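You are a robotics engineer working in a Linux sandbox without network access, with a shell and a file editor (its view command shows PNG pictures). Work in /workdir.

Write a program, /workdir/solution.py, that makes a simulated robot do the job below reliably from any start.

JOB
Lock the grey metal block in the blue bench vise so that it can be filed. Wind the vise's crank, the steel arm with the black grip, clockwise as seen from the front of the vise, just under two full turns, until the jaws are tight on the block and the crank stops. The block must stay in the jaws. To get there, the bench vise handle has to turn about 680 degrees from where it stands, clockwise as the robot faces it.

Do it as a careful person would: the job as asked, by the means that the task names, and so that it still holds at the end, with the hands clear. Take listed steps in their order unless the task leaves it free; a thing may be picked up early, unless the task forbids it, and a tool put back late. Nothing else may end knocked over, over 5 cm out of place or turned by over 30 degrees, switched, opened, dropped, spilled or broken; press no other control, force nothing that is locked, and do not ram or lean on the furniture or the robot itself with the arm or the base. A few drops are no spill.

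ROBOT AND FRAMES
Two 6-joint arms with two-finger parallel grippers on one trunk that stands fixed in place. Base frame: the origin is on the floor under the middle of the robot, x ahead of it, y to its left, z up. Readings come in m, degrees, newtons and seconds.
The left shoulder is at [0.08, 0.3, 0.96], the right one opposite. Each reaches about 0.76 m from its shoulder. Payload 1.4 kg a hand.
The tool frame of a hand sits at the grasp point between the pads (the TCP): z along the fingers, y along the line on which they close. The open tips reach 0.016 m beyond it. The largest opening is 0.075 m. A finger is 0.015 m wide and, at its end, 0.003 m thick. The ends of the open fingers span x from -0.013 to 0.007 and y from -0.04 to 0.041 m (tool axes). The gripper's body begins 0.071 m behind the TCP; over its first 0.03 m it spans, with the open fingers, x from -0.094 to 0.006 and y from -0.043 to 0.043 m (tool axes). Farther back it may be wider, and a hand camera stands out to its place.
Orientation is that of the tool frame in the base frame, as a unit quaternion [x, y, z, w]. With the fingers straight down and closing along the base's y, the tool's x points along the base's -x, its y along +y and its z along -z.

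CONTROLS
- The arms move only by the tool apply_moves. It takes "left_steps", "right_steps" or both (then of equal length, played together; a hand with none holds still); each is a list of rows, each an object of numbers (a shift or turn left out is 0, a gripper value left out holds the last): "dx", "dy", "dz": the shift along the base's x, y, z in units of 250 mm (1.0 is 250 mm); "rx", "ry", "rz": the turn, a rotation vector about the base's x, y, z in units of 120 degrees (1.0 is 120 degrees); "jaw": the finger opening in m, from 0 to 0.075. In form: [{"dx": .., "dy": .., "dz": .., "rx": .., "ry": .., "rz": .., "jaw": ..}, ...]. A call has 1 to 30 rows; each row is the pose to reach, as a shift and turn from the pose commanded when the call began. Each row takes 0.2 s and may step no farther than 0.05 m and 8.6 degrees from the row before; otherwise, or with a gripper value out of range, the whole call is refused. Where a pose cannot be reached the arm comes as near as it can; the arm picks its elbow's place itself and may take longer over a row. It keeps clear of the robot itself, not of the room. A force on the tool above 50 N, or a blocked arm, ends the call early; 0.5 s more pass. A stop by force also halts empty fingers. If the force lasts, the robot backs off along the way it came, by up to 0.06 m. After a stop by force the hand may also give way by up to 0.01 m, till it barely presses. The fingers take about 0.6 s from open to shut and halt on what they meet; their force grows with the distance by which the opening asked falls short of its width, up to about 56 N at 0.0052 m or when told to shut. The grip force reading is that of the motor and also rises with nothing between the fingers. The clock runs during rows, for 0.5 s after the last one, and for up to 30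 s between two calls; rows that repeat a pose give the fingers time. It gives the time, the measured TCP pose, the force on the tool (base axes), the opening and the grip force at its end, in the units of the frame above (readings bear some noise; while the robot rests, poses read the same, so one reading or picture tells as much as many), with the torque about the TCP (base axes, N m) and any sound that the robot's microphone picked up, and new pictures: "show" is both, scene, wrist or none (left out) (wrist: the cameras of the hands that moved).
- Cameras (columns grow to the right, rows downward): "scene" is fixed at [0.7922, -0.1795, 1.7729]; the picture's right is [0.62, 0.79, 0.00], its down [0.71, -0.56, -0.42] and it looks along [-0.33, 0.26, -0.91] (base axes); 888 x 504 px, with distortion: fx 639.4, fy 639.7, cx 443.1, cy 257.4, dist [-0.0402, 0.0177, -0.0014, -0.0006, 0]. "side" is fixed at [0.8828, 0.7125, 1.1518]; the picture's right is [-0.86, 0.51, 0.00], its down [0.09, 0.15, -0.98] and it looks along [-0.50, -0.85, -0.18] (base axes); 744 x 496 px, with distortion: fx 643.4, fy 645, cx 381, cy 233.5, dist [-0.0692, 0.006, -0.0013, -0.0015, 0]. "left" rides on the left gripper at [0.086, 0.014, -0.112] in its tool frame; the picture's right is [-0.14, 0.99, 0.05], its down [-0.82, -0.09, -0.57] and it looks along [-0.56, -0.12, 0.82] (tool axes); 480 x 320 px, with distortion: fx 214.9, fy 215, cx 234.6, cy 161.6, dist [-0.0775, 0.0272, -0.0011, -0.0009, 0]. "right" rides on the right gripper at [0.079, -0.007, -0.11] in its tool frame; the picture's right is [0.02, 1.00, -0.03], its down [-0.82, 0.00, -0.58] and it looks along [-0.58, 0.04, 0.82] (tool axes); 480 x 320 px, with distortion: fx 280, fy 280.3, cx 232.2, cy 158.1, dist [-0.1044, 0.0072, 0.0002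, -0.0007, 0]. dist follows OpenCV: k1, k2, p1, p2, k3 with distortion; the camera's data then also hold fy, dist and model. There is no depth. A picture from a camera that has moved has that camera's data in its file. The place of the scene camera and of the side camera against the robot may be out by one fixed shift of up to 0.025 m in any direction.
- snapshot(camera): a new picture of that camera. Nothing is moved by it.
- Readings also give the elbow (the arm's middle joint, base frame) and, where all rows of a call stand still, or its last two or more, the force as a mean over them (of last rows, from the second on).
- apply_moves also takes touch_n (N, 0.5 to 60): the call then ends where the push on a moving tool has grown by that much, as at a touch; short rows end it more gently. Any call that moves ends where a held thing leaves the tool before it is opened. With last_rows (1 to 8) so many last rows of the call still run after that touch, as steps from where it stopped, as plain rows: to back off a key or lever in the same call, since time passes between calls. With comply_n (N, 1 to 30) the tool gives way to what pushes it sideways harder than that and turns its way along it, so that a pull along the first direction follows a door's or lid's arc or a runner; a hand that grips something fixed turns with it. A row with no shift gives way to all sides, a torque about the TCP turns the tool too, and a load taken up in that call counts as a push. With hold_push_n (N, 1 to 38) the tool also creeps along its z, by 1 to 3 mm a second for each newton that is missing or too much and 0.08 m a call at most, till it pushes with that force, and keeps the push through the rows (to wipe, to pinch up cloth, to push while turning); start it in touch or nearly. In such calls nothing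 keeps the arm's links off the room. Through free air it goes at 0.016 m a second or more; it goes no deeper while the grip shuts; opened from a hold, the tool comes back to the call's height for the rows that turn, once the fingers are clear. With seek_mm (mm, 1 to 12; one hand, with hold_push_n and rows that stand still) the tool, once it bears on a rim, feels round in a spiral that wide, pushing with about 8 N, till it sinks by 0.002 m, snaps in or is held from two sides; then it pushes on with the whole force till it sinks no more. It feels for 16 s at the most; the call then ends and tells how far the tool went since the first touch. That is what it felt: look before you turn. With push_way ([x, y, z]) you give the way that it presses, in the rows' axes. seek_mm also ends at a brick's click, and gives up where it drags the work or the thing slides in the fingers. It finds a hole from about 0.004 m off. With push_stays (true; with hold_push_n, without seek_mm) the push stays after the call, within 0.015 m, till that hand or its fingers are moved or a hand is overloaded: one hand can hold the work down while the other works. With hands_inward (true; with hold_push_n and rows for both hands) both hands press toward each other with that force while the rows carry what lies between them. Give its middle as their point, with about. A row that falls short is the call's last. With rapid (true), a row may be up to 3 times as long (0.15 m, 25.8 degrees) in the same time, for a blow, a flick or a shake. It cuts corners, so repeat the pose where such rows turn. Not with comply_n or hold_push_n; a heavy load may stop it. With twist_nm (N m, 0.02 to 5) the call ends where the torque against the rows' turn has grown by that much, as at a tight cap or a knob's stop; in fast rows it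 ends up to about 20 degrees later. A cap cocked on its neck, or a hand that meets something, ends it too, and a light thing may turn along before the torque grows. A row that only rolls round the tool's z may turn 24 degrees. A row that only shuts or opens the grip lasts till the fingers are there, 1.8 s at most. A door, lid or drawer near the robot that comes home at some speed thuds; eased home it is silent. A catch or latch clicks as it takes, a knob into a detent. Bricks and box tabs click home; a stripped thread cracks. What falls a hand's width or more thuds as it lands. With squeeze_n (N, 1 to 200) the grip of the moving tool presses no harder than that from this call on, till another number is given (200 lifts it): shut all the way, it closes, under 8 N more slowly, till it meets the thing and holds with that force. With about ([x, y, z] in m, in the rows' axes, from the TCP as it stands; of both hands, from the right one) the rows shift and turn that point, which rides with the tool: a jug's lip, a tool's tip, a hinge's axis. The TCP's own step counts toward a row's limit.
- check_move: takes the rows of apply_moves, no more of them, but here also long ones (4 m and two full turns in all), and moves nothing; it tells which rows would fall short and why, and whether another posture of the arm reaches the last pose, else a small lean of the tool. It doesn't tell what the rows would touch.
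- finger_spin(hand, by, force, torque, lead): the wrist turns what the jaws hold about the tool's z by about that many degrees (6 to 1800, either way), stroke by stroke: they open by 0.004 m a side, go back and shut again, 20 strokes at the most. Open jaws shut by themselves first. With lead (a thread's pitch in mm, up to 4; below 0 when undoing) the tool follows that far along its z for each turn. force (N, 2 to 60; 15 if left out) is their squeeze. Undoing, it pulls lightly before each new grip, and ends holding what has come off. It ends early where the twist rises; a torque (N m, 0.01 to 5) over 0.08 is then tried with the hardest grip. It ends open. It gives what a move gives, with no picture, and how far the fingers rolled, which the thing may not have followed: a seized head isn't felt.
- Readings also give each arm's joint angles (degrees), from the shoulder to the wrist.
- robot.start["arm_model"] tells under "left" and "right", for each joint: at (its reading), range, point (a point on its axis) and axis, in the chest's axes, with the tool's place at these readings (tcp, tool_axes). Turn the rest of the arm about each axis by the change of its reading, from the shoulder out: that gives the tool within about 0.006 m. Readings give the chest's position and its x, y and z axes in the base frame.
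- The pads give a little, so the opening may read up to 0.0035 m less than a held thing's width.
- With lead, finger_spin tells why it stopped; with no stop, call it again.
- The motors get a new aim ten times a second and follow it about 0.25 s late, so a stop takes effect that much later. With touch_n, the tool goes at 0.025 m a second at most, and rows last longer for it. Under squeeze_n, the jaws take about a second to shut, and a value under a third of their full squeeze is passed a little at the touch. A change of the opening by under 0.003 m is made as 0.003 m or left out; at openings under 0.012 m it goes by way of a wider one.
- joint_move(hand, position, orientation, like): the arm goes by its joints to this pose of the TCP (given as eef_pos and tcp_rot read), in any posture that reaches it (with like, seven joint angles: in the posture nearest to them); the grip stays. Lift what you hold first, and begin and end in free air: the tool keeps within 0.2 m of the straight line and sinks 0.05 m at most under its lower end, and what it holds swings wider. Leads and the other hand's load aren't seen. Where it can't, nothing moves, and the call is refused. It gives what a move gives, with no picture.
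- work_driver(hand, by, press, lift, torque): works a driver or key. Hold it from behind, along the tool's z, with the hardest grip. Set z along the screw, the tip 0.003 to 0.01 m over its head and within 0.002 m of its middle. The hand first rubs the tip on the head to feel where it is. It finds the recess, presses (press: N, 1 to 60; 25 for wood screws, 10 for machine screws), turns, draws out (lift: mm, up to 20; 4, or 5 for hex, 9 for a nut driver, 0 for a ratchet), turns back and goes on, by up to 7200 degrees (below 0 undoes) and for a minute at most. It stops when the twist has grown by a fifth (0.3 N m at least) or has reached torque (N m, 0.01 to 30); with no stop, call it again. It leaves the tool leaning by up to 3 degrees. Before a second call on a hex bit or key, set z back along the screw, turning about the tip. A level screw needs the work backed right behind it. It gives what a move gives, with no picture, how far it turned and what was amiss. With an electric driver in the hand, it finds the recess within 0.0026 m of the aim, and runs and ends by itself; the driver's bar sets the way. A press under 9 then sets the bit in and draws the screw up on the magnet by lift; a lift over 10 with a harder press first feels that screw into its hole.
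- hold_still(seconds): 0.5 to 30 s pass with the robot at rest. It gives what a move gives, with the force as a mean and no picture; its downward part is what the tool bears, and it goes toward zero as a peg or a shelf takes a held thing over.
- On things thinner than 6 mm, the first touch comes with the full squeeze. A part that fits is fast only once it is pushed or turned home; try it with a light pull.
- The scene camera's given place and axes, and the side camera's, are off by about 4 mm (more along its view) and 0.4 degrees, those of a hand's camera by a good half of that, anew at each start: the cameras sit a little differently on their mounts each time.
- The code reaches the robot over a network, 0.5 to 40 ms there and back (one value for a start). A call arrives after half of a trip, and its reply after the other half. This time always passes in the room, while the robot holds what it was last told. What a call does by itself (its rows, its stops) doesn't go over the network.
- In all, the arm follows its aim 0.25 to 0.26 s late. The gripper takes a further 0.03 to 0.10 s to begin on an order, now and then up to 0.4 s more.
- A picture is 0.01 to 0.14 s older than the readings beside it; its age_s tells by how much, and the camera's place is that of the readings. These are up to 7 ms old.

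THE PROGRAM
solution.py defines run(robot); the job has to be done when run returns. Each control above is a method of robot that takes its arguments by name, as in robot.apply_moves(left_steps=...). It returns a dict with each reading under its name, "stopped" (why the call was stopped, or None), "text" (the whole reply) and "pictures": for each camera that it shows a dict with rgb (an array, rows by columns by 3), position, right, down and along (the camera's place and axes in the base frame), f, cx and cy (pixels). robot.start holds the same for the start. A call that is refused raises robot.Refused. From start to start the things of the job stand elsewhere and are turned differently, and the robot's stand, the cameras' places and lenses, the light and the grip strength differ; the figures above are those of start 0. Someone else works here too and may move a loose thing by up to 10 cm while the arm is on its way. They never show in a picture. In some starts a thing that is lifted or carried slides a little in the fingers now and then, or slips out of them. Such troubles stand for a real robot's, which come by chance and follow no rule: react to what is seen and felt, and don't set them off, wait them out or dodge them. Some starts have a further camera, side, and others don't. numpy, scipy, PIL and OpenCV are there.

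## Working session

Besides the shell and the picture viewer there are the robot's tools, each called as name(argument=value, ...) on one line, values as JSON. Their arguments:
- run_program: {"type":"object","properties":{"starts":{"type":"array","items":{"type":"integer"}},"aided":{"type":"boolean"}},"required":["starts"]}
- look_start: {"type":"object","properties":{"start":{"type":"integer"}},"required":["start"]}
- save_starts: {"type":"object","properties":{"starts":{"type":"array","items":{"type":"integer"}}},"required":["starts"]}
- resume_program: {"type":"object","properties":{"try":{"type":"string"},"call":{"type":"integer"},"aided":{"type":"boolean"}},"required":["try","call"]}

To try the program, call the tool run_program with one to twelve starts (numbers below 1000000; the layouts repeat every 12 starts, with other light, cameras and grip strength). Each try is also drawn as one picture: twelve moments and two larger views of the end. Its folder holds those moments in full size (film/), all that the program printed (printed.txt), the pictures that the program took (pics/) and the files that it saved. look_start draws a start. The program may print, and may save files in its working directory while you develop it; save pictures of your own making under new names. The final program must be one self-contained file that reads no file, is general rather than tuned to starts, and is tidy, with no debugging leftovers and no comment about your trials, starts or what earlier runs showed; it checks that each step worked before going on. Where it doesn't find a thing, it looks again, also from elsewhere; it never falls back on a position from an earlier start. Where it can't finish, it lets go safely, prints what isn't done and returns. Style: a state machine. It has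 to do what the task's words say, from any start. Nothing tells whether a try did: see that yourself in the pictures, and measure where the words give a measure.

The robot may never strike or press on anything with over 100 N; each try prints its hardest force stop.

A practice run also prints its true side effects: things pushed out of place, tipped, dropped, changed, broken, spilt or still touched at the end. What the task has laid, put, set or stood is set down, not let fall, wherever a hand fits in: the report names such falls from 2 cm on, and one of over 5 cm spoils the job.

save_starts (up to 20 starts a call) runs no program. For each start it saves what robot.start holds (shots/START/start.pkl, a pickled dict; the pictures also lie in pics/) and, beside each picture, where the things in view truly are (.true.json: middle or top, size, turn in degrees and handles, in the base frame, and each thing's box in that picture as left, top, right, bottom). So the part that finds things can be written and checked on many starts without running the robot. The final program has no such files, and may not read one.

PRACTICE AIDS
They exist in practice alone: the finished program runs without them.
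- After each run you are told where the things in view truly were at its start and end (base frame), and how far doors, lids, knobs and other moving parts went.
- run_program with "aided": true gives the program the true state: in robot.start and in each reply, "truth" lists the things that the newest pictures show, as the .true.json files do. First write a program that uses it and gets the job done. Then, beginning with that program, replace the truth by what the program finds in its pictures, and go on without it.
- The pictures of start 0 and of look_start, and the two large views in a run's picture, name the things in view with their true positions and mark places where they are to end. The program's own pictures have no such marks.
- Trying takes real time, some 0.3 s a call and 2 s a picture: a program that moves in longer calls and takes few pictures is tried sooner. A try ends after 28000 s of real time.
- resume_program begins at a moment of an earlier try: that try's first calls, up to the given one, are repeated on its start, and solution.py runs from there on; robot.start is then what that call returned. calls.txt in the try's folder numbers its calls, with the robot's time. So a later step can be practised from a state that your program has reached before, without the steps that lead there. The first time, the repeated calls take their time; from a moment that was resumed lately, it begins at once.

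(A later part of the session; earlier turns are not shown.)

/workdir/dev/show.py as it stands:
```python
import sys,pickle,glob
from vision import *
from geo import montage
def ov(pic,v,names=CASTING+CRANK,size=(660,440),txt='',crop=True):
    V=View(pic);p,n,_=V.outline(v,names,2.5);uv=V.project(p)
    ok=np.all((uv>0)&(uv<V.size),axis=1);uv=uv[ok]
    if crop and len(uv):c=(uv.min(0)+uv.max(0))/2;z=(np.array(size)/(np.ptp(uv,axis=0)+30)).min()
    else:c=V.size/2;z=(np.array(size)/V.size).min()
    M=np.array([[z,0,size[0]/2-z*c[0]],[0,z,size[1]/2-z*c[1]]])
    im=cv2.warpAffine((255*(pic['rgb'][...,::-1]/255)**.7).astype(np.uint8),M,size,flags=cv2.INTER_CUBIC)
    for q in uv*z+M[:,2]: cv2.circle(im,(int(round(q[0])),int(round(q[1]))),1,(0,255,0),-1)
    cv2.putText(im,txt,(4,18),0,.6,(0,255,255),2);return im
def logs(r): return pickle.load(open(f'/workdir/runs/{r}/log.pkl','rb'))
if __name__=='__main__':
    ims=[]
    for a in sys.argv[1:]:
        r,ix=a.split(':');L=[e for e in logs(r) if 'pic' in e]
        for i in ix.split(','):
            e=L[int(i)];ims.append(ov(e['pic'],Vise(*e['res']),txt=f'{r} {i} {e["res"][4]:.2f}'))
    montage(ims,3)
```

```bash
cd /workdir && sed -n 1,480p dev/sol.py
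```

```text
"""Lock the block in the bench vise by winding the crank clockwise until it stops.

The vise is found by matching a solid model of it to the edges in the pictures: roughly with a
fixed camera, then closely with the camera of the working hand. The crank's grip does not spin on
its arm, so the hand holds it end-on and rolls with it, half a turn at a time, and takes it anew
between these strokes. Lengths are in metres, angles in degrees unless a name says otherwise.
"""
import itertools
import re
from enum import Enum, auto
from functools import lru_cache
from typing import NamedTuple

import cv2
import numpy as np
from scipy.ndimage import binary_dilation
from scipy.optimize import least_squares
from scipy.spatial import ConvexHull
from scipy.spatial.transform import Rotation

X, Y, Z = np.eye(3)

# The vise's own frame sits where the screw leaves the front jaw: x along the screw, z up.
CRANK_RADIUS = 0.090
GRIP_MIDDLE = -0.066
JAW_MIDDLE = np.array([0.045, 0.0, 0.07])
BLOCK_HALF_LENGTH = 0.045
SCREW_PITCH = 0.006
GRIP = ("grip",)
CRANK = GRIP + ("bar",)
HUB = ("hub",)
BLOCK = ("block",)
PAINTED = ("front jaw", "slide", "rear jaw", "body", "foot")
CASTING = PAINTED + BLOCK + HUB + ("front plate", "rear plate", "anvil")
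WORKSPACE = np.array([[0.45, -0.45, 0.85], [0.95, 0.45, 1.20]])


# ------------------------------------------------------------------------------------- geometry

def turn(vector):
    """Rotation matrix of a rotation vector in degrees."""
    return Rotation.from_rotvec(vector, degrees=True).as_matrix()


def turn_between(start, end):
    """Rotation vector in degrees, in base axes, that takes one orientation to another."""
    return Rotation.from_matrix(end @ start.T).as_rotvec(degrees=True)


def unit(vectors):
    return vectors / (np.linalg.norm(vectors, axis=-1, keepdims=True) + 1e-12)


def nearest_angle(angle, reference):
    """The angle, give or take whole turns, that lies nearest to the reference."""
    return reference + (angle - reference + 180.0) % 360.0 - 180.0


def span(reach, step):
    """Evenly spaced values from -reach to reach."""
    return np.linspace(-reach, reach, 2 * int(np.ceil(reach / step)) + 1)


def grid(*values):
    return np.stack(np.meshgrid(*values), axis=-1).reshape(-1, len(values))


# --------------------------------------------------------------------------- model of the vise

class Solid:
    """A convex solid, given by its corners."""

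    def __init__(self, corners):
        hull = ConvexHull(corners)
        face, corner = np.nonzero(hull.neighbors > np.arange(hull.nsimplex)[:, None])
        self.normals, self.offsets = hull.equations[:, :3], hull.equations[:, 3]
        self.sides = face, hull.neighbors[face, corner]
        self.starts = corners[hull.simplices[face, (corner + 1) % 3]]
        self.ends = corners[hull.simplices[face, (corner + 2) % 3]]
        self.sharp = (self.normals[self.sides[0]] * self.normals[self.sides[1]]).sum(1) < 0.6

    def edges(self, eye, spacing_rad):
        """Points and directions along the outline and the creases, evenly spaced as seen."""
        facing = self.normals @ eye + self.offsets > 0
        one, other = facing[self.sides[0]], facing[self.sides[1]]
        shown = (one != other) | (one & other & self.sharp)
        starts, ends = self.starts[shown], self.ends[shown]
        lengths = np.linalg.norm(unit(ends - eye) - unit(starts - eye), axis=1)
        totals = np.cumsum(lengths)
        marks = np.arange(spacing_rad / 2, lengths.sum(), spacing_rad)
        edge = np.searchsorted(totals, marks)
        along = (ends - starts)[edge]
        share = (totals[edge] - marks) / lengths[edge]
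        return starts[edge] + along * share[:, None], unit(along)

    def cover(self, eye, points):
        """The share of the way from each point to the eye at which this solid ends, or zero."""
        near = points @ self.normals.T + self.offsets + 4e-4
        far = self.normals @ eye + self.offsets + 4e-4
        crossing = near / (near - far + 1e-15)
        enters = np.where(near > far, crossing, 0).max(axis=1, initial=0)
        leaves = np.where(near < far, crossing, 1).min(axis=1, initial=1)
        return np.where(enters < leaves, leaves, 0.0)


def prism(profile, half_width):
    """A profile in x and z, drawn out along y."""
    return Solid(np.array([(x, y, z) for x, z in profile for y in (-half_width, half_width)]))


def box(xs, half_width, zs, rounding=0.0):
    corners = grid(xs, (-half_width, half_width), zs)
    if not rounding:
        return Solid(corners)
    octant = unit(np.array([d for d in itertools.product(range(4), repeat=3) if sum(d) == 3]))
    outward = np.sign(corners - corners.mean(axis=0))[:, None]
    return Solid((corners[:, None] + outward * (octant - 1) * rounding).reshape(-1, 3))


def rod(start, end, radius):
    one, other = np.linalg.svd([end - start])[2][1:]
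    around = np.linspace(0, 2 * np.pi, 28, endpoint=False)
    ring = radius * (np.outer(np.cos(around), one) + np.outer(np.sin(around), other))
    return Solid(np.vstack([start + ring, end + ring]))


@lru_cache(maxsize=256)
def crank_parts(angle):
    out = turn(X * angle) @ Y
    end = out * CRANK_RADIUS + X * GRIP_MIDDLE
    return {"grip": rod(end - X * 0.0345, end + X * 0.0345, 0.011),
            "bar": rod(out * -0.021 - X * 0.036, out * CRANK_RADIUS - X * 0.036, 0.005)}


@lru_cache(maxsize=64)
def casting_parts(travel):
    """All but the crank, after the front jaw has closed by `travel` and pushed the block along."""
    rear = 0.118 - travel
    block = max(0.075 - travel, 0.067)
    return {
        "hub": rod(X * -0.0505, X * 0.006, 0.015),
        "front jaw": prism([(0.0075, 0.0305), (0.062, 0.0305), (0.062, 0.0858), (0.0365, 0.0858)],
                           0.0553),
        "front plate": box((0.062, 0.0665), 0.058, (0.058, 0.086)),
        "slide": box((0.004, 0.066), 0.0375, (-0.029, 0.034), rounding=0.015),
        "block": box((block, block + 0.040), BLOCK_HALF_LENGTH, (0.020, 0.080)),
        "rear plate": box((rear, rear + 0.0045), 0.058, (0.058, 0.086)),
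        "rear jaw": prism([(rear + 0.0045, 0.0305), (rear + 0.065, 0.0305),
                           (rear + 0.0305, 0.0858), (rear + 0.0045, 0.0858)], 0.0553),
        "body": box((rear, rear + 0.168), 0.041, (-0.055, 0.031), rounding=0.025),
        "anvil": box((rear + 0.087, rear + 0.155), 0.030, (0.030, 0.0425)),
        "foot": rod(X * (rear + 0.0655) - Z * 0.070, X * (rear + 0.0655) - Z * 0.0495, 0.085),
    }


class Vise(NamedTuple):
    """Where the vise stands and how far it is wound.

    The crank's angle is 0 when it points to the left of someone facing the vise and grows
    clockwise. `match` tells how well a picture bore this place out, from 0 to 1.
    """
    origin: np.ndarray
    axes: np.ndarray
    angle: float = 0.0
    travel: float = 0.0
    match: float = 0.0

    @property
    def crank_axes(self):
        """Columns: along the screw, out along the crank's arm, and the way that the grip goes."""
        return self.axes @ turn(X * self.angle)

    @property
    def grip(self):
        return self.origin + self.crank_axes @ (GRIP_MIDDLE, CRANK_RADIUS, 0.0)

    def wound_to(self, angle):
        advance = (angle - self.angle) / 360.0 * SCREW_PITCH
        return self._replace(origin=self.origin + self.axes[:, 0] * advance, angle=angle,
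                             travel=self.travel + advance)

    def angle_of(self, point):
        """The angle, nearest to the present one, at which the crank points at a point."""
        _, left, up = self.axes.T @ (point - self.origin)
        return nearest_angle(np.degrees(np.arctan2(up, left)), self.angle)


# --------------------------------------------------------------------------------------- vision

def look_up(image, pixels):
    """Image values at arrays of pixel positions; zero outside the picture."""
    rows = pixels.reshape(-1, pixels.shape[-2], 2).astype(np.float32)
    values = [cv2.remap(image, rows[i:i + 30000], None, cv2.INTER_LINEAR)
              for i in range(0, len(rows), 30000)]
    return np.concatenate(values).reshape(pixels.shape[:-1] + image.shape[2:])


def best_apart(candidates, distance, count):
    """The best matching candidates, no two of them nearer to each other than `distance`."""
    kept = []
    for vise in sorted(candidates, key=lambda each: -each.match):
        if all(np.linalg.norm(vise.origin - other.origin) > distance for other in kept):
            kept.append(vise)
        if len(kept) == count:
            break
    return kept


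def best_of(candidates):
    return max(candidates, key=lambda each: each.match, default=None)


class View:
    """One picture, and the matching of the vise's model to its edges."""

    def __init__(self, picture):
        self.picture = picture
        self.eye = np.array(picture["position"], float)
        self.axes = np.column_stack([picture["right"], picture["down"], picture["along"]])
        self.focal = float(picture["f"])
        self.tones = np.sqrt(np.asarray(picture["rgb"], np.float32) + 4)
        self.size = np.array(self.tones.shape[1::-1])
        self.fine, self.coarse = self._gradients(0.9), self._gradients(1.8)
        red, _, blue = cv2.split(cv2.GaussianBlur(self.tones, (0, 0), 1.5))
        self.blueness = np.clip(np.log(blue / red) / 0.3 + 0.4, 0, 1)

    def _gradients(self, blur):
        smooth = cv2.GaussianBlur(self.tones, (0, 0), blur)
        dx = cv2.Sobel(smooth, cv2.CV_32F, 1, 0, scale=blur / 8)
        dy = cv2.Sobel(smooth, cv2.CV_32F, 0, 1, scale=blur / 8)
        return np.dstack([(dx * dx).sum(axis=2), (dx * dy).sum(axis=2), (dy * dy).sum(axis=2)])

    def project(self, points):
        local = (points - self.eye) @ self.axes
        depth = np.maximum(local[..., 2], 1e-3)
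        x, y = local[..., 0] / depth, local[..., 1] / depth
        k1, k2, p1, p2, k3 = self.picture.get("dist", np.zeros(5))
        r2 = np.minimum(x * x + y * y, 2.5)
        gain = 1 + r2 * (k1 + r2 * (k2 + r2 * k3)) + 2 * (p1 * y + p2 * x)
        column = self.focal * (x * gain + p2 * r2) + self.picture["cx"]
        row = self.picture.get("fy", self.focal) * (y * gain + p1 * r2) + self.picture["cy"]
        return np.stack([column, row], axis=-1)

    def outline(self, vise, names, spacing=2.0):
        """Unhidden edge points of the named parts, their normals in the picture, and which of
        them belong to the crank."""
        eye = vise.axes.T @ (self.eye - vise.origin)
        parts = dict(casting_parts(vise.travel))
        if "grip" in names:
            parts.update(crank_parts(vise.angle))
        edges = [parts[name].edges(eye, spacing / self.focal) for name in names]
        points, directions = (np.vstack(column) for column in zip(*edges))
        on_crank = np.repeat([name in CRANK for name in names], [len(each) for each, _ in edges])
        shown = ~np.any([solid.cover(eye, points) for solid in parts.values()], axis=0)
        points = points[shown] @ vise.axes.T + vise.origin
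        ahead = points + 1e-4 * directions[shown] @ vise.axes.T
        normals = unit(self.project(ahead) - self.project(points))[:, ::-1] * (1, -1)
        return points, normals, on_crank[shown]

    @staticmethod
    def _energy(gradients, pixels, normals):
        """Squared change of colour across and along the edges at these pixels."""
        xx, xy, yy = np.moveaxis(look_up(gradients, pixels), -1, 0)
        nx, ny = normals[..., 0], normals[..., 1]
        across = xx * nx * nx + 2 * xy * nx * ny + yy * ny * ny
        return across, xx + yy - across

    def _agreement(self, gradients, pixels, normals):
        across, along = self._energy(gradients, pixels, normals)
        return (across - along) / (across + along + 0.06)

    def rated(self, vise, names):
        """The vise with its match: how well the named parts' edges show in the picture."""
        points, normals, _ = self.outline(vise, names)
        if len(points) < 8:
            return vise._replace(match=0.0)
        pixels = self.project(points)
        inside = np.all((pixels > 0) & (pixels < self.size - 1), axis=1).sum()
        total = self._agreement(self.fine, pixels, normals).sum()
        return vise._replace(match=float(total / max(inside, 0.75 * len(points))))

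    def _paint(self, vise, shifts):
        """For each shift of the vise, how much bluer its paint is seen than what lies around."""
        eye = vise.axes.T @ (self.eye - vise.origin)
        middle, steps = np.array([0.06, 0.0, 0.02]), span(0.24, 0.015)
        spots = middle + grid([0.0], steps, steps) @ np.linalg.svd([middle - eye])[2]
        covers = {name: solid.cover(eye, 2 * spots - eye)
                  for name, solid in casting_parts(vise.travel).items()}
        painted = np.max([covers.pop(name) for name in PAINTED], axis=0)
        blue = painted > np.max(list(covers.values()), axis=0)
        around = binary_dilation(blue.reshape(len(steps), -1), iterations=2).ravel() & ~blue
        if not around.any():
            return np.zeros(len(shifts))
        spots = spots @ vise.axes.T + vise.origin
        on, off = (look_up(self.blueness, self.project(spots[each] + shifts[:, None])).mean(axis=1)
                   for each in (blue, around))
        return on - off

    def scan(self, vise, names, origins, keep=30):
        """The best of many places for the vise, by colour and edges, with its orientation kept."""
        scores = np.zeros(len(origins))
        if PAINTED[0] in names:
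            scores = self._paint(vise, origins - vise.origin)
            likely = np.argsort(-scores)[:300]
            origins, scores = origins[likely], scores[likely]
        points, normals, _ = self.outline(vise, names, spacing=5.0)
        if len(points) < 8:
            return []
        pixels = self.project(points + (origins - vise.origin)[:, None])
        scores += self._agreement(self.coarse, pixels, normals).mean(axis=1)
        return [vise._replace(origin=origins[i], match=scores[i])
                for i in np.argsort(-scores)[:keep]]

    def scan_around(self, vise, names, centre, reach):
        """Scan the places within `reach`, finely across the line of sight to `centre`."""
        distance = np.linalg.norm(centre - self.eye)
        across = span(reach, 2.5 * distance / self.focal)
        shifts = grid(span(reach, 0.045 * distance), across, across)
        return self.scan(vise, names, vise.origin + shifts @ np.linalg.svd([centre - self.eye])[2])

    def _nearest_edges(self, pixels, normals, reach):
        """How far along each normal the nearest clear edge lies, and how much to trust it."""
        steps = span(reach, 0.25)
        probes = pixels[:, None] + normals[:, None] * steps[:, None]
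        across, along = self._energy(self.fine, probes, normals[:, None])
        edge = np.sqrt(np.maximum(across - 2 * along, 0))
        peaks = np.zeros_like(edge)
        peaks[:, 1:-1] = (edge[:, 1:-1] >= edge[:, :-2]) & (edge[:, 1:-1] > edge[:, 2:])
        peaks *= np.minimum(edge, 0.8) * np.exp(-(steps / reach) ** 2)
        mass = (np.abs(steps - steps[peaks.argmax(axis=1), None]) <= 1) * edge ** 4
        offsets = mass @ steps / (mass.sum(axis=1) + 1e-12)
        height = peaks.max(axis=1) ** 2
        return offsets, height / (height + 0.04) / (1 + (2.5 * offsets / reach) ** 2)

    def refine(self, guess, names, slack):
        """Pull the model onto the picture's edges.

        `slack` tells by about how many degrees the guess may be turned about x, y and z.
        """
        stiffness = 3 / np.r_[0.02, 0.02, 0.02, np.radians(slack) * np.ones(3), 0.1] ** 2
        vise = guess
        for reach in (6, 5, 4, 4, 3, 3, 2, 2):
            points, normals, on_crank = self.outline(vise, names)
            if len(points) < 8:
                break
            pixels = self.project(points)
            offsets, weights = self._nearest_edges(pixels, normals, reach)
            nudged = self.project(points + 1e-5 * np.eye(3)[:, None])
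            shift = ((nudged - pixels) * normals).sum(axis=2).T / 1e-5
            spin = np.cross(points - vise.origin, shift)
            wind = spin @ vise.axes[:, 0] * on_crank * (not on_crank.all())
            slopes = np.column_stack([shift, spin, wind])
            strayed = np.r_[vise.origin - guess.origin,
                            np.radians([*turn_between(guess.axes, vise.axes),
                                        vise.angle - guess.angle])]
            step = np.linalg.solve(slopes.T * weights @ slopes + np.diag(stiffness),
                                   slopes.T * weights @ offsets - stiffness * strayed)
            vise = vise._replace(origin=vise.origin + step[:3],
                                 axes=turn(np.degrees(step[3:6])) @ vise.axes,
                                 angle=vise.angle + np.degrees(step[6]))
        return self.rated(vise, names)

    def fit_whole(self, guesses, slack):
        """The best fit of the casting, with the crank's angle; a good match needs both to show."""
        vise = best_of(self.refine(each, CASTING, slack) for each in guesses)
        if vise is None:
            return None
        cranks = [self.rated(vise._replace(angle=vise.angle + change), CRANK)
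                  for change in span(180.0, 2.0)]
        vise = best_of(self.refine(each, CASTING + CRANK, slack)
                       for each in sorted(cranks, key=lambda each: -each.match)[:6])
        return vise._replace(match=min(vise.match, self.rated(vise, CRANK).match))

    def _blue_places(self):
        """Points of the workspace that are seen as blue."""
        pixels = np.argwhere(self.blueness[::4, ::4] > 0.55)[:, ::-1] * 4.0
        rays = np.c_[(pixels - (self.picture["cx"], self.picture["cy"])) / self.focal,
                     np.ones(len(pixels))] @ self.axes.T
        places = (self.eye + rays[:, None] * np.geomspace(0.25, 2.0, 44)[:, None]).reshape(-1, 3)
        return places[np.all((places > WORKSPACE[0]) & (places < WORKSPACE[1]), axis=1)]

    def _scan_jaw_places(self, places, yaws, travel):
        """The best places for the vise, of those that put its front jaw on one of these points."""
        candidates = []
        for yaw in yaws:
            axes = turn(Z * yaw)
            origins = places - axes @ JAW_MIDDLE
            vise = Vise(origins.mean(axis=0), axes, travel=travel)
            candidates += self.scan(vise, CASTING, origins, keep=5)
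        return candidates

    def find_vise(self, tilt, travel):
        """Search the whole workspace. The camera's axes may be off by about `tilt`."""
        places = self._blue_places()
        cells = np.floor(places / 0.15)
        rough, candidates = [], []
        for cell in np.unique(cells, axis=0):
            inside = np.all(cells == cell, axis=1)
            rough += self._scan_jaw_places(places[inside][::3], span(20, 20), travel)
        for vise in best_apart(rough, 0.08, 3):
            near = np.linalg.norm(places - vise.origin - vise.axes @ JAW_MIDDLE, axis=1) < 0.07
            candidates += self._scan_jaw_places(places[near], span(30, 6), travel)
        return self.fit_whole(best_apart(candidates, 0.02, 5), (tilt, tilt, 6.0))

    def find_vise_near(self, guess, reach):
        """Search around a guess, where the camera's own place is a little unsure."""
        sight = unit(guess.origin - self.eye)
        candidates = []
        for roll in (-5.0, 0.0, 5.0):
            rolled = guess._replace(axes=turn(sight * roll) @ guess.axes)
            places = self.scan_around(rolled, CASTING, guess.origin, reach)
            candidates += best_apart(places, 0.01, 2)
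        return self.fit_whole(candidates, 5.0)

    def find_grip(self, guess, reach):
        """Match the grip from close by. The crank as a whole tells it from the similar hub."""
        candidates = []
        for names, count in ((GRIP, 5), (CRANK + HUB, 3)):
            places = best_apart(self.scan_around(guess, names, guess.grip, reach), 0.004, count)
            candidates += [self.refine(each, GRIP, 2.0) for each in places]
        return max(candidates, default=None,
                   key=lambda each: each.match + self.refine(each, CRANK + HUB, 3.0).match)

    def block_match(self, vise):
        """How clearly the block's ends show between the jaws, from 0 to 1."""
        points, normals, _ = self.outline(vise, BLOCK)
        ends = np.isclose(np.abs((points - vise.origin) @ vise.axes[:, 1]), BLOCK_HALF_LENGTH)
        if not ends.any():
            return 0.0
        return self._nearest_edges(self.project(points[ends]), normals[ends], 5)[1].mean()


# ----------------------------------------------------------------------------------------- arms

OPEN, SHUT = 0.075, 0.0
END_ON = np.column_stack([-Z, Y, X])  # tool axes in the vise's frame, wrist not rolled
ROW_KEYS = ("dx", "dy", "dz", "rx", "ry", "rz", "jaw")
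JOINT_STIFFNESS = np.array([80.0, 80.0, 80.0, 10.0, 10.0, 10.0])  # N m for each radian
# Kept from each joint's lower and upper limit. The elbow stays bent, so that it cannot flip over.
JOINT_ROOM = np.array([(3, -3), (3, -3), (28, -10), (3, -3), (10, -10), (3, -3)], float)


class Pose(NamedTuple):
    position: np.ndarray
    axes: np.ndarray

    def shifted(self, shift):
        return Pose(self.position + shift, self.axes)


def line(start, end, step):
    """Poses on the straight way from one pose to another, one for each row of a move."""
    shift, rotation = end.position - start.position, turn_between(start.axes, end.axes)
    count = int(max(np.linalg.norm(shift) / step, np.linalg.norm(rotation) / 8.0)) + 1
    return [Pose(start.position + shift * share, turn(rotation * share) @ start.axes)
            for share in np.arange(1, count + 1) / count]


def polyline(poses, step):
    return [pose for ends in zip(poses, poses[1:]) for pose in line(*ends, step)]


def holding_pose(vise, roll, back=0.0):
    """The hand end-on around the grip, with the grip on the middle of the pads' width."""
    axes = vise.axes @ turn(X * roll) @ END_ON
    return Pose(vise.grip + axes @ (0.004, 0.0, -0.002 - back), axes)


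class Linkage:
    """How an arm's joints place its tool, by the robot's own model of that arm."""

    def __init__(self, start, hand):
        model = start["arm_model"][hand]
        chest, chest_axes = np.array(start["chest position"]), np.array(start["chest axes"])
        self.moving = np.any(model["axis"], axis=1)
        self.rest, self.limits, points, axes = (np.array(model[key])[self.moving]
                                                for key in ("at", "range", "point", "axis"))
        self.points, self.axes = chest + points @ chest_axes, unit(axes @ chest_axes)
        self.tool = Pose(chest + model["tcp"] @ chest_axes,
                         Rotation.from_matrix((model["tool_axes"] @ chest_axes).T).as_matrix())
```

```bash
cd /workdir && sed -n 480,1000p dev/sol.py
```

```text
                         Rotation.from_matrix((model["tool_axes"] @ chest_axes).T).as_matrix())

    def place(self, joints):
        """The tool's pose, and its shift and turn (rows) for a radian of each joint (columns)."""
        rotation, shift, pivots, hinges = np.eye(3), np.zeros(3), [], []
        turns = turn(self.axes * (joints - self.rest)[:, None])
        for point, axis, change in zip(self.points, self.axes, turns):
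            pivots.append(rotation @ point + shift)
            hinges.append(rotation @ axis)
            rotation = rotation @ change
            shift = pivots[-1] - rotation @ point
        tcp = rotation @ self.tool.position + shift
        slopes = np.hstack([np.cross(hinges, tcp - np.array(pivots)), hinges]).T
        return Pose(tcp, rotation @ self.tool.axes), slopes

    def solve(self, poses, joints):
        """For each pose in turn, the joint angles that come nearest to it, and what is missing.

        Where a joint is at its limit, the tool leans rather than missing its place.
        """
        weights = np.repeat([1.0, 0.05], 3)
        low, high = (self.limits + JOINT_ROOM).T

        def miss(angles, wanted):
            pose, _ = self.place(angles)
            return weights * np.r_[pose.position - wanted.position,
                                   np.radians(turn_between(wanted.axes, pose.axes))]

        def slopes(angles, _):
            return np.radians(weights[:, None] * self.place(angles)[1])

        for wanted in poses:
            found = least_squares(miss, np.clip(joints, low, high), slopes, (low, high),
                                  method="dogbox", max_nfev=30, gtol=1e-10, args=(wanted,))
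            joints = found.x
            yield joints, np.linalg.norm(found.fun)


class Arm:
    """One arm: its latest readings, and the pose last commanded, from which rows are counted."""

    def __init__(self, robot, hand):
        self.robot, self.hand = robot, hand
        self.outward = Y if hand == "left" else -Y
        self.linkage = Linkage(robot.start, hand)
        self.readings = robot.start
        self.aim = self.home = self.pose

    def _reading(self, name):
        return np.array(self.readings[f"{self.hand}_{name}"], float)

    @property
    def pose(self):
        return Pose(self._reading("eef_pos"),
                    Rotation.from_quat(self._reading("tcp_rot")).as_matrix())

    @property
    def joints(self):
        return self._reading("joint angles")[self.linkage.moving]

    @property
    def opening(self):
        return float(self._reading("opening"))

    def shortfall(self, poses):
        """By how much the arm misses the hardest of these poses."""
        return max(missing for _, missing in self.linkage.solve(poses, self.joints))

    def pressing(self, pose, force, torque=(0.0, 0.0, 0.0)):
        """The pose to command for the soft joints to exert this load while they are at `pose`."""
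        (joints, _), = self.linkage.solve([pose], self.joints)
        give = np.degrees(np.r_[force, torque] @ self.linkage.place(joints)[1] / JOINT_STIFFNESS)
        return self.linkage.place(joints + give)[0]

    def _play(self, poses, jaw):
        """Command the poses, a row each; False if the arm is stopped or keeps falling short."""
        shortfalls = 0
        while poses and shortfalls < 3:
            rows = [dict(zip(ROW_KEYS, np.r_[(pose.position - self.aim.position) / 0.25,
                                             turn_between(self.aim.axes, pose.axes) / 120.0,
                                             jaw].tolist())) for pose in poses[:30]]
            self.readings = self.robot.apply_moves(**{f"{self.hand}_steps": rows})
            if self.readings["stopped"]:
                self.aim = self.pose
                return False
            short_row = re.search(r"out of reach\D*(\d+)", self.readings["text"])
            played = int(short_row[1]) if short_row else len(rows)
            self.aim, poses = poses[played - 1], poses[played:]
            shortfalls += bool(short_row)
        return not poses

    def follow(self, poses, jaw=OPEN, step=0.02):
        """Move through the poses, as near to them as the joints allow."""
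        way = self.linkage.solve(polyline([self.aim, *poses], step), self.joints)
        reachable = [self.linkage.place(joints)[0] for joints, _ in way]
        return self._play(polyline([self.aim, *reachable], 2 * step), jaw)

    def set_jaw(self, jaw):
        self._play([self.aim] * 3, jaw)

    def anchor(self):
        """Command the present aim outright, so that no error adds up in it. In free air only."""
        self.readings = self.robot.joint_move(
            hand=self.hand, position=self.aim.position.tolist(),
            orientation=Rotation.from_matrix(self.aim.axes).as_quat().tolist(),
            like=self._reading("joint angles").tolist())
        if self.readings["stopped"]:
            self.aim = self.pose

    def settle(self, pose):
        """Go to a pose with open fingers, aiming past it by what the soft joints fall short."""
        aim = pose
        for _ in range(4):
            if not self.follow([aim], step=0.01):
                return False
            miss = pose.position - self.pose.position
            if np.linalg.norm(miss) < 0.003 or np.linalg.norm(miss) > 0.03:
                break
            aim = pose.shifted(np.clip(aim.position + miss - pose.position, -0.012, 0.012))
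        askew = turn_between(pose.axes, self.pose.axes)
        return np.linalg.norm(miss) < 0.015 and np.linalg.norm(askew) < 10.0


# -------------------------------------------------------------------------------- state machine

EXPECTED_TURN = 680.0
TURN_TOLERANCE = 40.0
HALF_TURN = 180.0
EARLY_REGRIP = 20.0                     # how far ahead of its place a stroke may begin
LONG_STRIDE, SHORT_STRIDE = 30.0, 15.0  # how far one move aims ahead of the crank
MOST_DRAG, TIGHT_FORCE = 14.0, 20.0     # newtons on the grip, along its way
FORCE_STEP = 5.0
TIGHT_TWIST = 1.0                       # N m that the wrist adds while tightening
STAND_OFF = 0.07
GRIP_WIDTHS = (0.016, 0.036)
GOOD_MATCH = 0.45
MOST_SETBACKS = 12

# Place in the vise's frame and downward pitch of the hand, for its camera to see the whole vise.
VIEWPOINTS = (((-0.18, 0.0, 0.13), 58.0), ((-0.20, 0.0, 0.07), 38.0), ((-0.14, 0.0, 0.15), 68.0))
# The same in the base frame, y counted outward, for when the fixed cameras do not show the vise.
LOOKOUTS = (((0.38, 0.14, 1.16), 52.0), ((0.38, 0.0, 1.13), 48.0))


class State(Enum):
    SURVEY = auto()       # find the vise roughly
    PREPARE = auto()      # choose the hand, take the other one out of the way
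    INSPECT = auto()      # measure vise and crank with the hand's camera
    APPROACH = auto()     # bring the open hand in front of the grip
    GRASP = auto()        # line the fingers up with the grip and shut them
    WIND = auto()         # turn the crank by one stride
    REGRIP = auto()       # open, and roll the wrist back for the next stroke
    TIGHTEN = auto()      # press on a stalled crank until it yields no more
    LET_GO = auto()       # ease off, open and draw back
    CHECK_CRANK = auto()  # see that the crank has stayed at its stop
    CHECK_BLOCK = auto()  # take the hand home, see that the block is in the jaws
    RECOVER = auto()      # after a setback: let go, to look anew
    GIVE_UP = auto()      # tell what is not done, take the hand home
    DONE = auto()


def is_good(seen):
    return seen is not None and seen.match >= GOOD_MATCH


class Job:
    """The state machine. Each state is the method of its name and returns the next state."""

    def __init__(self, robot):
        self.robot = robot
        self.arms = [Arm(robot, "right"), Arm(robot, "left")]
        self.first_sightings = self.sightings(travel=0.0)
        self.vise = None          # the vise, level, at its place by the working arm's readings
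        self.lean = np.eye(3)     # takes the hand's true orientation to the one that is read
        self.first_angle = None
        self.aimed_angle = 0.0
        self.roll_offset = 0.0    # the crank's angle at which the wrist is not rolled
        self.effort = 0.0         # the force asked of the arm along the grip's way
        self.at_crank = False
        self.touched = False      # whether the crank has been held since its angle was seen
        self.setbacks = 0
        self.trouble = None

    def run(self):
        state = State.SURVEY
        while state is not State.DONE:
            try:
                state = getattr(self, state.name.lower())()
            except self.robot.Refused as refusal:
                if state is State.GIVE_UP:
                    print(f"Not done: the hand could not be taken clear ({refusal}).")
                    return
                state = self.setback(f"a move was refused ({refusal})")

    # -- progress

    @property
    def turned(self):
        return 0.0 if self.first_angle is None else self.vise.angle - self.first_angle

    def failure(self, trouble):
        self.trouble = trouble
        return State.GIVE_UP

    def setback(self, trouble):
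        self.setbacks += 1
        if self.setbacks > MOST_SETBACKS:
            return self.failure(trouble)
        print(f"Trying again, as {trouble}.")
        return State.RECOVER

    # -- looking and feeling

    def view(self, camera):
        return View(self.robot.snapshot(camera=camera)["pictures"][camera])

    def overviews(self):
        """Views of the bench from one place after another, and how far each may be tilted."""
        for camera in ("scene", "side"):
            if camera in self.robot.start["pictures"]:
                yield self.view(camera), 0.5
        for ((x, out, z), pitch), arm in itertools.product(LOOKOUTS, self.arms):
            arm.follow([Pose(X * x + arm.outward * out + Z * z, turn(Y * pitch) @ END_ON)])
            view = self.view(arm.hand)
            arm.follow([arm.home])
            yield view, 4.0

    def sightings(self, travel):
        """Those overviews that show the vise, each with the vise as it is seen there."""
        for view, tilt in self.overviews():
            seen = view.find_vise(tilt, travel)
            if is_good(seen):
                yield view, seen

    def viewpoint(self, number=0):
        """A pose to look from; lower for a crank that hangs down, to keep that in the picture."""
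        place, pitch = VIEWPOINTS[number % len(VIEWPOINTS)]
        hang = max(self.vise.origin[2] - self.vise.grip[2], 0.0)
        return Pose(self.vise.origin + self.vise.axes @ place - 0.7 * hang * Z,
                    self.vise.axes @ turn(Y * pitch) @ END_ON)

    def as_seen(self):
        """The vise where the hand's camera should show it."""
        tcp = self.arm.pose.position
        return self.vise._replace(origin=tcp + self.lean @ (self.vise.origin - tcp),
                                  axes=self.lean @ self.vise.axes)

    def as_read(self, point):
        """A point seen by the hand's camera, rid of the error in the hand's orientation."""
        tcp = self.arm.pose.position
        return tcp + self.lean.T @ (point - tcp)

    def measure_vise(self):
        """Look at vise and crank from one viewpoint after another until both are seen."""
        for number in range(self.setbacks, self.setbacks + len(VIEWPOINTS)):
            if not self.arm.follow([self.viewpoint(number)]):
                continue
            self.arm.anchor()
            seen = self.view(self.arm.hand).find_vise_near(self.as_seen(), reach=0.06)
            if is_good(seen):
                self.lean = seen.axes @ self.vise.axes.T
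                origin = self.as_read(seen.origin)
                self.vise = self.vise.wound_to(seen.angle)._replace(origin=origin)
                self.touched = False
                return True
        return False

    def measure_grip(self, reach):
        """Correct the crank's place by a look at its grip between the open fingers."""
        guess = self.as_seen()
        seen = self.view(self.arm.hand).find_grip(guess, reach)
        if not is_good(seen) or np.linalg.norm(seen.grip - guess.grip) > reach + 0.01:
            return False
        grip = self.as_read(seen.grip)
        vise = self.vise.wound_to(self.vise.angle_of(grip)) if self.touched else self.vise
        self.vise = vise._replace(origin=vise.origin + grip - vise.grip)
        return True

    def feel_crank(self):
        """Take the crank's angle from the hand that holds it; False if it does not hold it."""
        tcp = self.arm.pose.position
        vise = self.vise.wound_to(self.vise.angle_of(tcp))
        held = (GRIP_WIDTHS[0] < self.arm.opening < GRIP_WIDTHS[1]
                and np.linalg.norm(tcp - vise.grip) < 0.035)
        if held:
            self.vise = vise
        return held

    # -- handling the crank

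    def hand_pose(self, angle, roll=None, back=0.0, effort=0.0):
        """The pose to command for the crank at this angle, pressing it onward with `effort`."""
        vise = self.vise.wound_to(angle)
        pose = holding_pose(vise, angle - self.roll_offset if roll is None else roll, back)
        pose = Pose(pose.position, self.lean @ pose.axes)
        return self.arm.pressing(pose, effort * vise.crank_axes[:, 2]) if effort else pose

    def wrist_roll(self):
        return turn_between(END_ON, (self.lean @ self.vise.axes).T @ self.arm.pose.axes)[0]

    def plan_stroke(self):
        """Strokes run from one level position of the crank to the next, a pad pushing the grip."""
        self.roll_offset = HALF_TURN * ((self.vise.angle + EARLY_REGRIP) // HALF_TURN + 0.5)

    def stride(self, goal):
        """Lead the held grip along its circle; False if the arm is stopped.

        The roll is counted from how the grip lies in the fingers, so that it leads as the TCP does.
        """
        slip = np.clip(self.wrist_roll() + self.roll_offset - self.vise.angle, -10.0, 10.0)
        angles = np.linspace(self.aimed_angle, goal, int(abs(goal - self.aimed_angle) / 6.0) + 2)
        self.aimed_angle = goal
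        arc = [self.hand_pose(angle, angle - self.roll_offset + slip, effort=self.effort)
               for angle in angles[1:]]
        return self.arm.follow(arc, SHUT, step=0.015)

    def press(self, effort):
        """Lean on the crank and twist it in the way of winding; False if that blocks the arm."""
        screw, _, onward = self.vise.crank_axes.T
        pose = self.arm.pressing(self.arm.pose, effort * onward, TIGHT_TWIST * screw)
        return self.arm.follow([pose], SHUT, step=0.012)

    def open_hand(self):
        """Ease off and open, still leaning a little onward so that the crank does not go back."""
        if self.feel_crank():
            at_ease = self.arm.pose.shifted(0.004 * self.vise.crank_axes[:, 2])
            self.arm.follow([at_ease], SHUT, step=0.012)
            self.feel_crank()
        self.arm.set_jaw(OPEN)
        return self.arm.opening > OPEN - 0.01

    def draw_back(self):
        """Let go of the crank and back the hand off along the screw."""
        if self.at_crank and self.open_hand():
            away = self.arm.aim.shifted(-STAND_OFF * self.vise.axes[:, 0])
            self.at_crank = not self.arm.follow([away], step=0.012)
        return not self.at_crank

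    def go_home(self):
        """Take the working hand to where it began, on a way that is clear of the crank."""
        detour = [] if self.first_angle is None else [self.viewpoint()]
        return self.draw_back() and self.arm.follow([*detour, self.arm.home])

    # -- states

    def survey(self):
        _, seen = next(self.first_sightings, (None, None))
        if seen is None:
            return self.failure("no camera shows the vise")
        self.vise = Vise(seen.origin, turn(Z * turn_between(np.eye(3), seen.axes)), seen.angle)
        return State.PREPARE

    def prepare(self):
        circle = [holding_pose(self.vise._replace(angle=middle + roll), roll)
                  for middle, rolls in ((90.0, span(90.0, 22.5)), (270.0, -span(90.0, 22.5)))
                  for roll in rolls]
        wrist = self.vise.origin - 0.3 * self.vise.axes[:, 0]
        idle, self.arm = sorted(self.arms, key=lambda arm: arm.outward @ wrist)
        if self.arm.shortfall(circle) > 0.015:
            return self.setback("the crank is seen out of reach")
        if not idle.follow([idle.home.shifted(0.10 * idle.outward - 0.05 * X + 0.03 * Z)]):
            return self.setback("the idle hand did not get out of the way")
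        return State.INSPECT

    def inspect(self):
        if not self.measure_vise():
            return self.setback("the hand's camera does not show the vise with its crank")
        if self.first_angle is None:
            self.first_angle = self.vise.angle
        return State.APPROACH

    def approach(self):
        self.plan_stroke()
        if not self.arm.settle(self.hand_pose(self.vise.angle, back=STAND_OFF)):
            return self.setback("the hand did not get in front of the grip")
        if not self.measure_grip(reach=0.03):
            return self.setback("the grip is not seen in front of the hand")
        return State.GRASP

    def grasp(self):
        self.at_crank = True
        for _ in range(4):
            if not (self.arm.settle(self.hand_pose(self.vise.angle))
                    and self.measure_grip(reach=0.02)):
                return self.setback("the fingers did not get around the grip")
            miss = self.hand_pose(self.vise.angle).position - self.arm.pose.position
            if np.all(np.abs(miss @ self.arm.pose.axes) < (0.004, 0.008, 0.006)):
                break
        else:
            return self.setback("the pads did not line up with the grip")
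        self.touched = True
        self.arm.set_jaw(SHUT)
        if not self.feel_crank():
            return self.setback("the fingers did not shut on the grip")
        self.aimed_angle = self.vise.angle
        return State.WIND

    def wind(self):
        before, stroke_end = self.vise.angle, self.roll_offset + HALF_TURN / 2
        if self.turned > EXPECTED_TURN + HALF_TURN:
            return self.failure("the crank does not come to a stop")
        if before > stroke_end - 7.0:
            return State.REGRIP
        near_stop = self.turned > EXPECTED_TURN - 1.5 * LONG_STRIDE
        goal = min(before + (SHORT_STRIDE if near_stop else LONG_STRIDE), stroke_end + 6.0)
        moved = self.stride(goal)
        if not self.feel_crank():
            return self.setback("the grip has left the fingers")
        if not moved or self.vise.angle < before + 3.0:
            return State.REGRIP if before > stroke_end - SHORT_STRIDE else State.TIGHTEN
        lag = goal - self.vise.angle
        self.effort = np.clip(self.effort + 0.2 * (lag - 8.0), 0.0, MOST_DRAG)
        return State.WIND

    def regrip(self):
        if not self.open_hand():
            return self.setback("the fingers did not open")
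        rolled = self.wrist_roll()
        self.plan_stroke()
        rolls = np.linspace(rolled, self.vise.angle - self.roll_offset, 26)
        backs = 0.012 * np.sin(np.linspace(0.0, np.pi, len(rolls)))  # a finger passes the bar
        if not self.arm.follow([self.hand_pose(self.vise.angle, roll, back)
                                for roll, back in zip(rolls, backs)]):
            return self.setback("the wrist was stopped while rolling back")
        return State.GRASP

    def tighten(self):
        stalled_at, effort, yielding = self.vise.angle, self.effort, True
        while yielding:
            before, rising = self.vise.angle, effort < TIGHT_FORCE
            effort = min(effort + FORCE_STEP, TIGHT_FORCE)
            pressed = self.press(effort)
            if not self.feel_crank():
                return self.setback("the hand lost its hold while tightening")
            if self.vise.angle > stalled_at + LONG_STRIDE:
                self.aimed_angle, self.effort = self.vise.angle, min(effort, MOST_DRAG)
                return State.WIND
            yielding = pressed and (rising or self.vise.angle > before + 1.0)
        if self.turned < EXPECTED_TURN - TURN_TOLERANCE:
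            return self.setback("the crank stops too early")
        return State.LET_GO

    def let_go(self):
        return State.CHECK_CRANK if self.draw_back() else self.setback("the hand did not come free")

    def check_crank(self):
        stop = self.vise.angle
        if not self.measure_vise():
            return self.setback("the crank could not be seen after tightening")
        if self.vise.angle < stop - SHORT_STRIDE:
            return self.setback("the crank has gone back from its stop")
        print(f"The crank stands at its stop, after {self.turned:.0f} degrees.")
        return State.CHECK_BLOCK

    def check_block(self):
        if not self.go_home():
            print("The hand is off the crank, but was stopped on its way home.")
        if any(view.block_match(seen) >= GOOD_MATCH
               for view, seen in self.sightings(self.vise.travel)):
            print("Done: the block is locked in the jaws.")
        else:
            print("Not done: the crank is tight, but the block is not seen in the jaws.")
        return State.DONE

    def recover(self):
        self.effort = 0.0
        if self.first_angle is None:
            return State.SURVEY if self.go_home() else self.setback("the hand did not get home")
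        return State.INSPECT if self.draw_back() else self.setback("the hand did not come free")

    def give_up(self):
        print(f"Not done: the block is not known to be locked, as {self.trouble}. "
              f"The crank has been turned by {self.turned:.0f} degrees.")
        self.go_home()
        return State.DONE


def run(robot):
    Job(robot).run()
```

run_program(starts=[2,3,9], aided=true)

```text
start 2: the program ran to its end; ended at 261 s after 189 calls; force stops 0; side effects: none; picture: runs/022_start2/film.png
truly, at the start (base frame, m): bench vise handle middle [0.609, 0.029, 0.948], turned to -180.0 degrees (shut -4620.0, open 2880.0); aluminium block middle [0.74, -0.017, 0.998], turned -94.0 degrees; bench vise jaw middle [0.728, -0.016, 0.966], slid to -0.003 (shut -0.077, open 0.048)
truly, at the end (base frame, m): bench vise handle middle [0.619, 0.02, 0.925], turned to 501.5 degrees (shut -4620.0, open 2880.0); aluminium block middle [0.744, -0.017, 0.998], turned -94.0 degrees
truly, parts that move: bench vise handle turns from -4620 (shut) to 2880 (open) degrees: -180 at the start, -180.1 to 501.5 on the way, 501.5 at the end; bench vise jaw slides from -77 (shut) to 48 (open) mm: -3 at the start, -3 to 8.4 on the way, 8.4 at the end; machine bench spark plug drawer slides from 0 (shut) to 368 (open) mm: 0 at the start, 0 to 0 on the way, 0 at the end; machine bench socket drawer slides from 0 (shut) to 368 (open) mm: 0 at the start, 0 to 0 on the way, 0 at the end
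FAULT slips
Trying again, as the grip has left the fingers.
Trying again, as the grip has left the fingers.
Trying again, as the grip has left the fingers.
Trying again, as the grip has left the fingers.
Trying again, as the grip has left the fingers.
The crank stands at its stop, after 682 degrees.
Done: the block is locked in the jaws.

start 3: the program ran to its end; ended at 236 s after 174 calls; force stops 0; side effects: none; picture: runs/022_start3/film.png
truly, at the start (base frame, m): bench vise handle middle [0.606, -0.085, 0.958], turned to -180.0 degrees (shut -4620.0, open 2880.0); aluminium block middle [0.736, -0.136, 1.008], turned -96.0 degrees; bench vise jaw middle [0.724, -0.135, 0.976], slid to -0.003 (shut -0.077, open 0.048)
truly, at the end (base frame, m): bench vise handle middle [0.617, -0.094, 0.935], turned to 501.5 degrees (shut -4620.0, open 2880.0); aluminium block middle [0.739, -0.137, 1.008], turned -96.0 degrees; lift table pump handle middle [0.281, 0.741, 0.795], turned to 0.0 degrees (shut 0.0, open 40.0); bench vise jaw middle [0.736, -0.136, 0.976], slid to 0.0084 (shut -0.077, open 0.048); lift table release knob middle [0.432, 0.661, 0.586], turned to 0.0 degrees (shut 0.0, open 90.0)
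truly, parts that move: bench vise handle turns from -4620 (shut) to 2880 (open) degrees: -180 at the start, -180 to 501.5 on the way, 501.5 at the end; bench vise jaw slides from -77 (shut) to 48 (open) mm: -3 at the start, -3 to 8.4 on the way, 8.4 at the end; lift table pump handle turns from 0 (shut) to 40 (open) degrees: 0 at the start, 0 to 0 on the way, 0 at the end; lift table release knob turns from 0 (shut) to 90 (open) degrees: 0 at the start, 0 to 0 on the way, 0 at the end; machine bench spark plug drawer slides from 0 (shut) to 368 (open) mm: 0 at the start, 0 to 0 on the way, 0 at the end; machine bench socket drawer slides from 0 (shut) to 368 (open) mm: 0 at the start, 0 to 0 on the way, 0 at the end
FAULT slips
Trying again, as the grip has left the fingers.
Trying again, as the grip has left the fingers.
Trying again, as the grip has left the fingers.
Trying again, as the grip has left the fingers.
Trying again, as the grip has left the fingers.
The crank stands at its stop, after 681 degrees.
Done: the block is locked in the jaws.

start 9: the program ran to its end; ended at 243 s after 170 calls; force stops 0; side effects: none; picture: runs/022_start9/film.png
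truly, at the start (base frame, m): bench vise handle middle [0.639, 0.0, 0.954], turned to -180.0 degrees (shut -4620.0, open 2880.0); aluminium block middle [0.769, -0.051, 1.004], turned -96.0 degrees; bench vise jaw middle [0.757, -0.05, 0.972], slid to -0.003 (shut -0.077, open 0.048)
truly, at the end (base frame, m): bench vise handle middle [0.649, -0.009, 0.931], turned to 501.0 degrees (shut -4620.0, open 2880.0); aluminium block middle [0.772, -0.052, 1.004], turned -96.0 degrees; lift table pump handle middle [0.312, 0.825, 0.791], turned to 0.0 degrees (shut 0.0, open 40.0)
truly, parts that move: bench vise handle turns from -4620 (shut) to 2880 (open) degrees: -180 at the start, -180 to 501 on the way, 501 at the end; bench vise jaw slides from -77 (shut) to 48 (open) mm: -3 at the start, -3 to 8.3 on the way, 8.3 at the end; lift table pump handle turns from 0 (shut) to 40 (open) degrees: 0 at the start, 0 to 0 on the way, 0 at the end; machine bench spark plug drawer slides from 0 (shut) to 368 (open) mm: 0 at the start, 0 to 0 on the way, 0 at the end; bench grinder stone wheel turns from 0 (shut) to 360 (open) degrees: 0 at the start, 0 to 0 on the way, 0 at the end; machine bench socket drawer slides from 0 (shut) to 368 (open) mm: 0 at the start, 0 to 0 on the way, 0 at the end
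FAULT slips
Trying again, as the grip has left the fingers.
Trying again, as the grip has left the fingers.
Trying again, as the grip has left the fingers.
Trying again, as the grip has left the fingers.
Trying again, as the grip has left the fingers.
The crank stands at its stop, after 683 degrees.
Done: the block is locked in the jaws.
```

```bash
cd /workdir/dev && cat t17.py && python3 t17.py 022_start2 022_start3 022_start9 2>&1 | tail -30
```

```text
import sys
from vision import *
from show import logs,ov,montage
from geo import truth_pose
ims=[]
for r in sys.argv[1:]:
    L=[e for e in logs(r) if e['kind']=='find_vise_near']
    print(r,[(int(truth_pose(e['truth'])[2]),round(e['res'][4],2)) for e in L])
    for e in [e for e in L if 200<truth_pose(e['truth'])[2]%360<330][:8]:
        a=truth_pose(e['truth'])[2];v=Vise(*e['res'])
        ims.append(ov(e['pic'],v,size=(420,280),crop=False,txt='%s m%.2f true %.0f seen %.0f'%(r[9:],v.match,a,v.angle)))
montage(ims,4)
022_start2 [(0, 0.66), (82, 0.62), (268, 0.27), (268, 0.55), (324, 0.69), (472, 0.61), (656, 0.4), (656, 0.62), (681, 0.35), (681, 0.66)]
022_start3 [(0, 0.67), (75, 0.66), (268, 0.59), (326, 0.74), (493, 0.63), (655, 0.62), (681, 0.69)]
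022_start9 [(0, 0.67), (78, 0.63), (265, 0.34), (265, 0.54), (322, 0.64), (473, 0.6), (664, 0.51), (681, 0.36), (681, 0.64)]
```

```bash
cd /workdir/dev && cat t16.py && python3 t16.py 022_start2 022_start3 022_start9 2>&1 | tail -30
```

```text
import sys,re
from sol import *
from show import logs
np.set_printoptions(suppress=True,precision=0,linewidth=200)
for r in sys.argv[1:]:
    L=logs(r);S=[e for e in L if e['kind']=='state'];T=open(f'/workdir/runs/{r}/log.txt').read().split('\n')
    tilt=max(np.hypot(*map(float,re.search(r'tilt \[(.*?)\]',t)[1].split())) for t in T if re.search(r' (wind|grasp|approach) ',t))
    W=[e for e in S if e['name']=='wind'];G=[e for e in L if e['kind']=='find_grip']
    d=[np.linalg.norm(Vise(*e['res']).grip-Vise(*e['guess']).grip)*1000 for e in G]
    print(r,W[0]['hand'][0],'winds',len(W),'tighten at',[int(e['ang']) for e in S if e['name']=='press'],'blk' if any('blocked' in t for t in T) else '','tilt %.1f'%tilt,'eff %.1f'%max(float(re.search(r'eff (\S+)',t)[1]) for t in T if ' wind ' in t),'q6 %.0f'%max(abs(e['q'][5]) for e in W),'grip',np.array(d),'min %.2f'%min(e['res'][4] for e in G),'vise',[round(e['res'][4],2) for e in L if e['kind'].startswith('find_vise')])
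022_start2 l winds 32 tighten at [682, 681, 683, 684, 685]  tilt 2.0 eff 0.7 q6 91 grip [16.  5.  1. 25. 20.  4.  5. 30. 13. 10.  7.  1. 24.  8.  1. 10.  3. 20.  9.  1.  6.  2. 29. 16.  3.] min 0.69 vise [0.66, 0.66, 0.62, 0.27, 0.55, 0.69, 0.61, 0.4, 0.62, 0.35, 0.66, 0.68]
022_start3 r winds 32 tighten at [682, 684, 686, 688] blk tilt 2.5 eff 0.7 q6 100 grip [17. 10.  1. 13. 10.  8.  4. 15. 11.  1.  1. 11.  8.  5. 14.  2. 15. 10.  2. 10.  5. 17. 13.  2.  2.] min 0.66 vise [0.67, 0.67, 0.66, 0.59, 0.74, 0.63, 0.62, 0.69, 0.64]
022_start9 r winds 31 tighten at [674, 677, 681, 684] blk tilt 1.4 eff 0.0 q6 96 grip [11.  7.  9.  6. 10.  4. 12. 11.  4. 10.  4.  8.  2. 17.  4. 13. 11.  2. 11.  4. 11.  9.  2.] min 0.68 vise [0.68, 0.67, 0.63, 0.34, 0.54, 0.64, 0.6, 0.51, 0.36, 0.64, 0.66]
```

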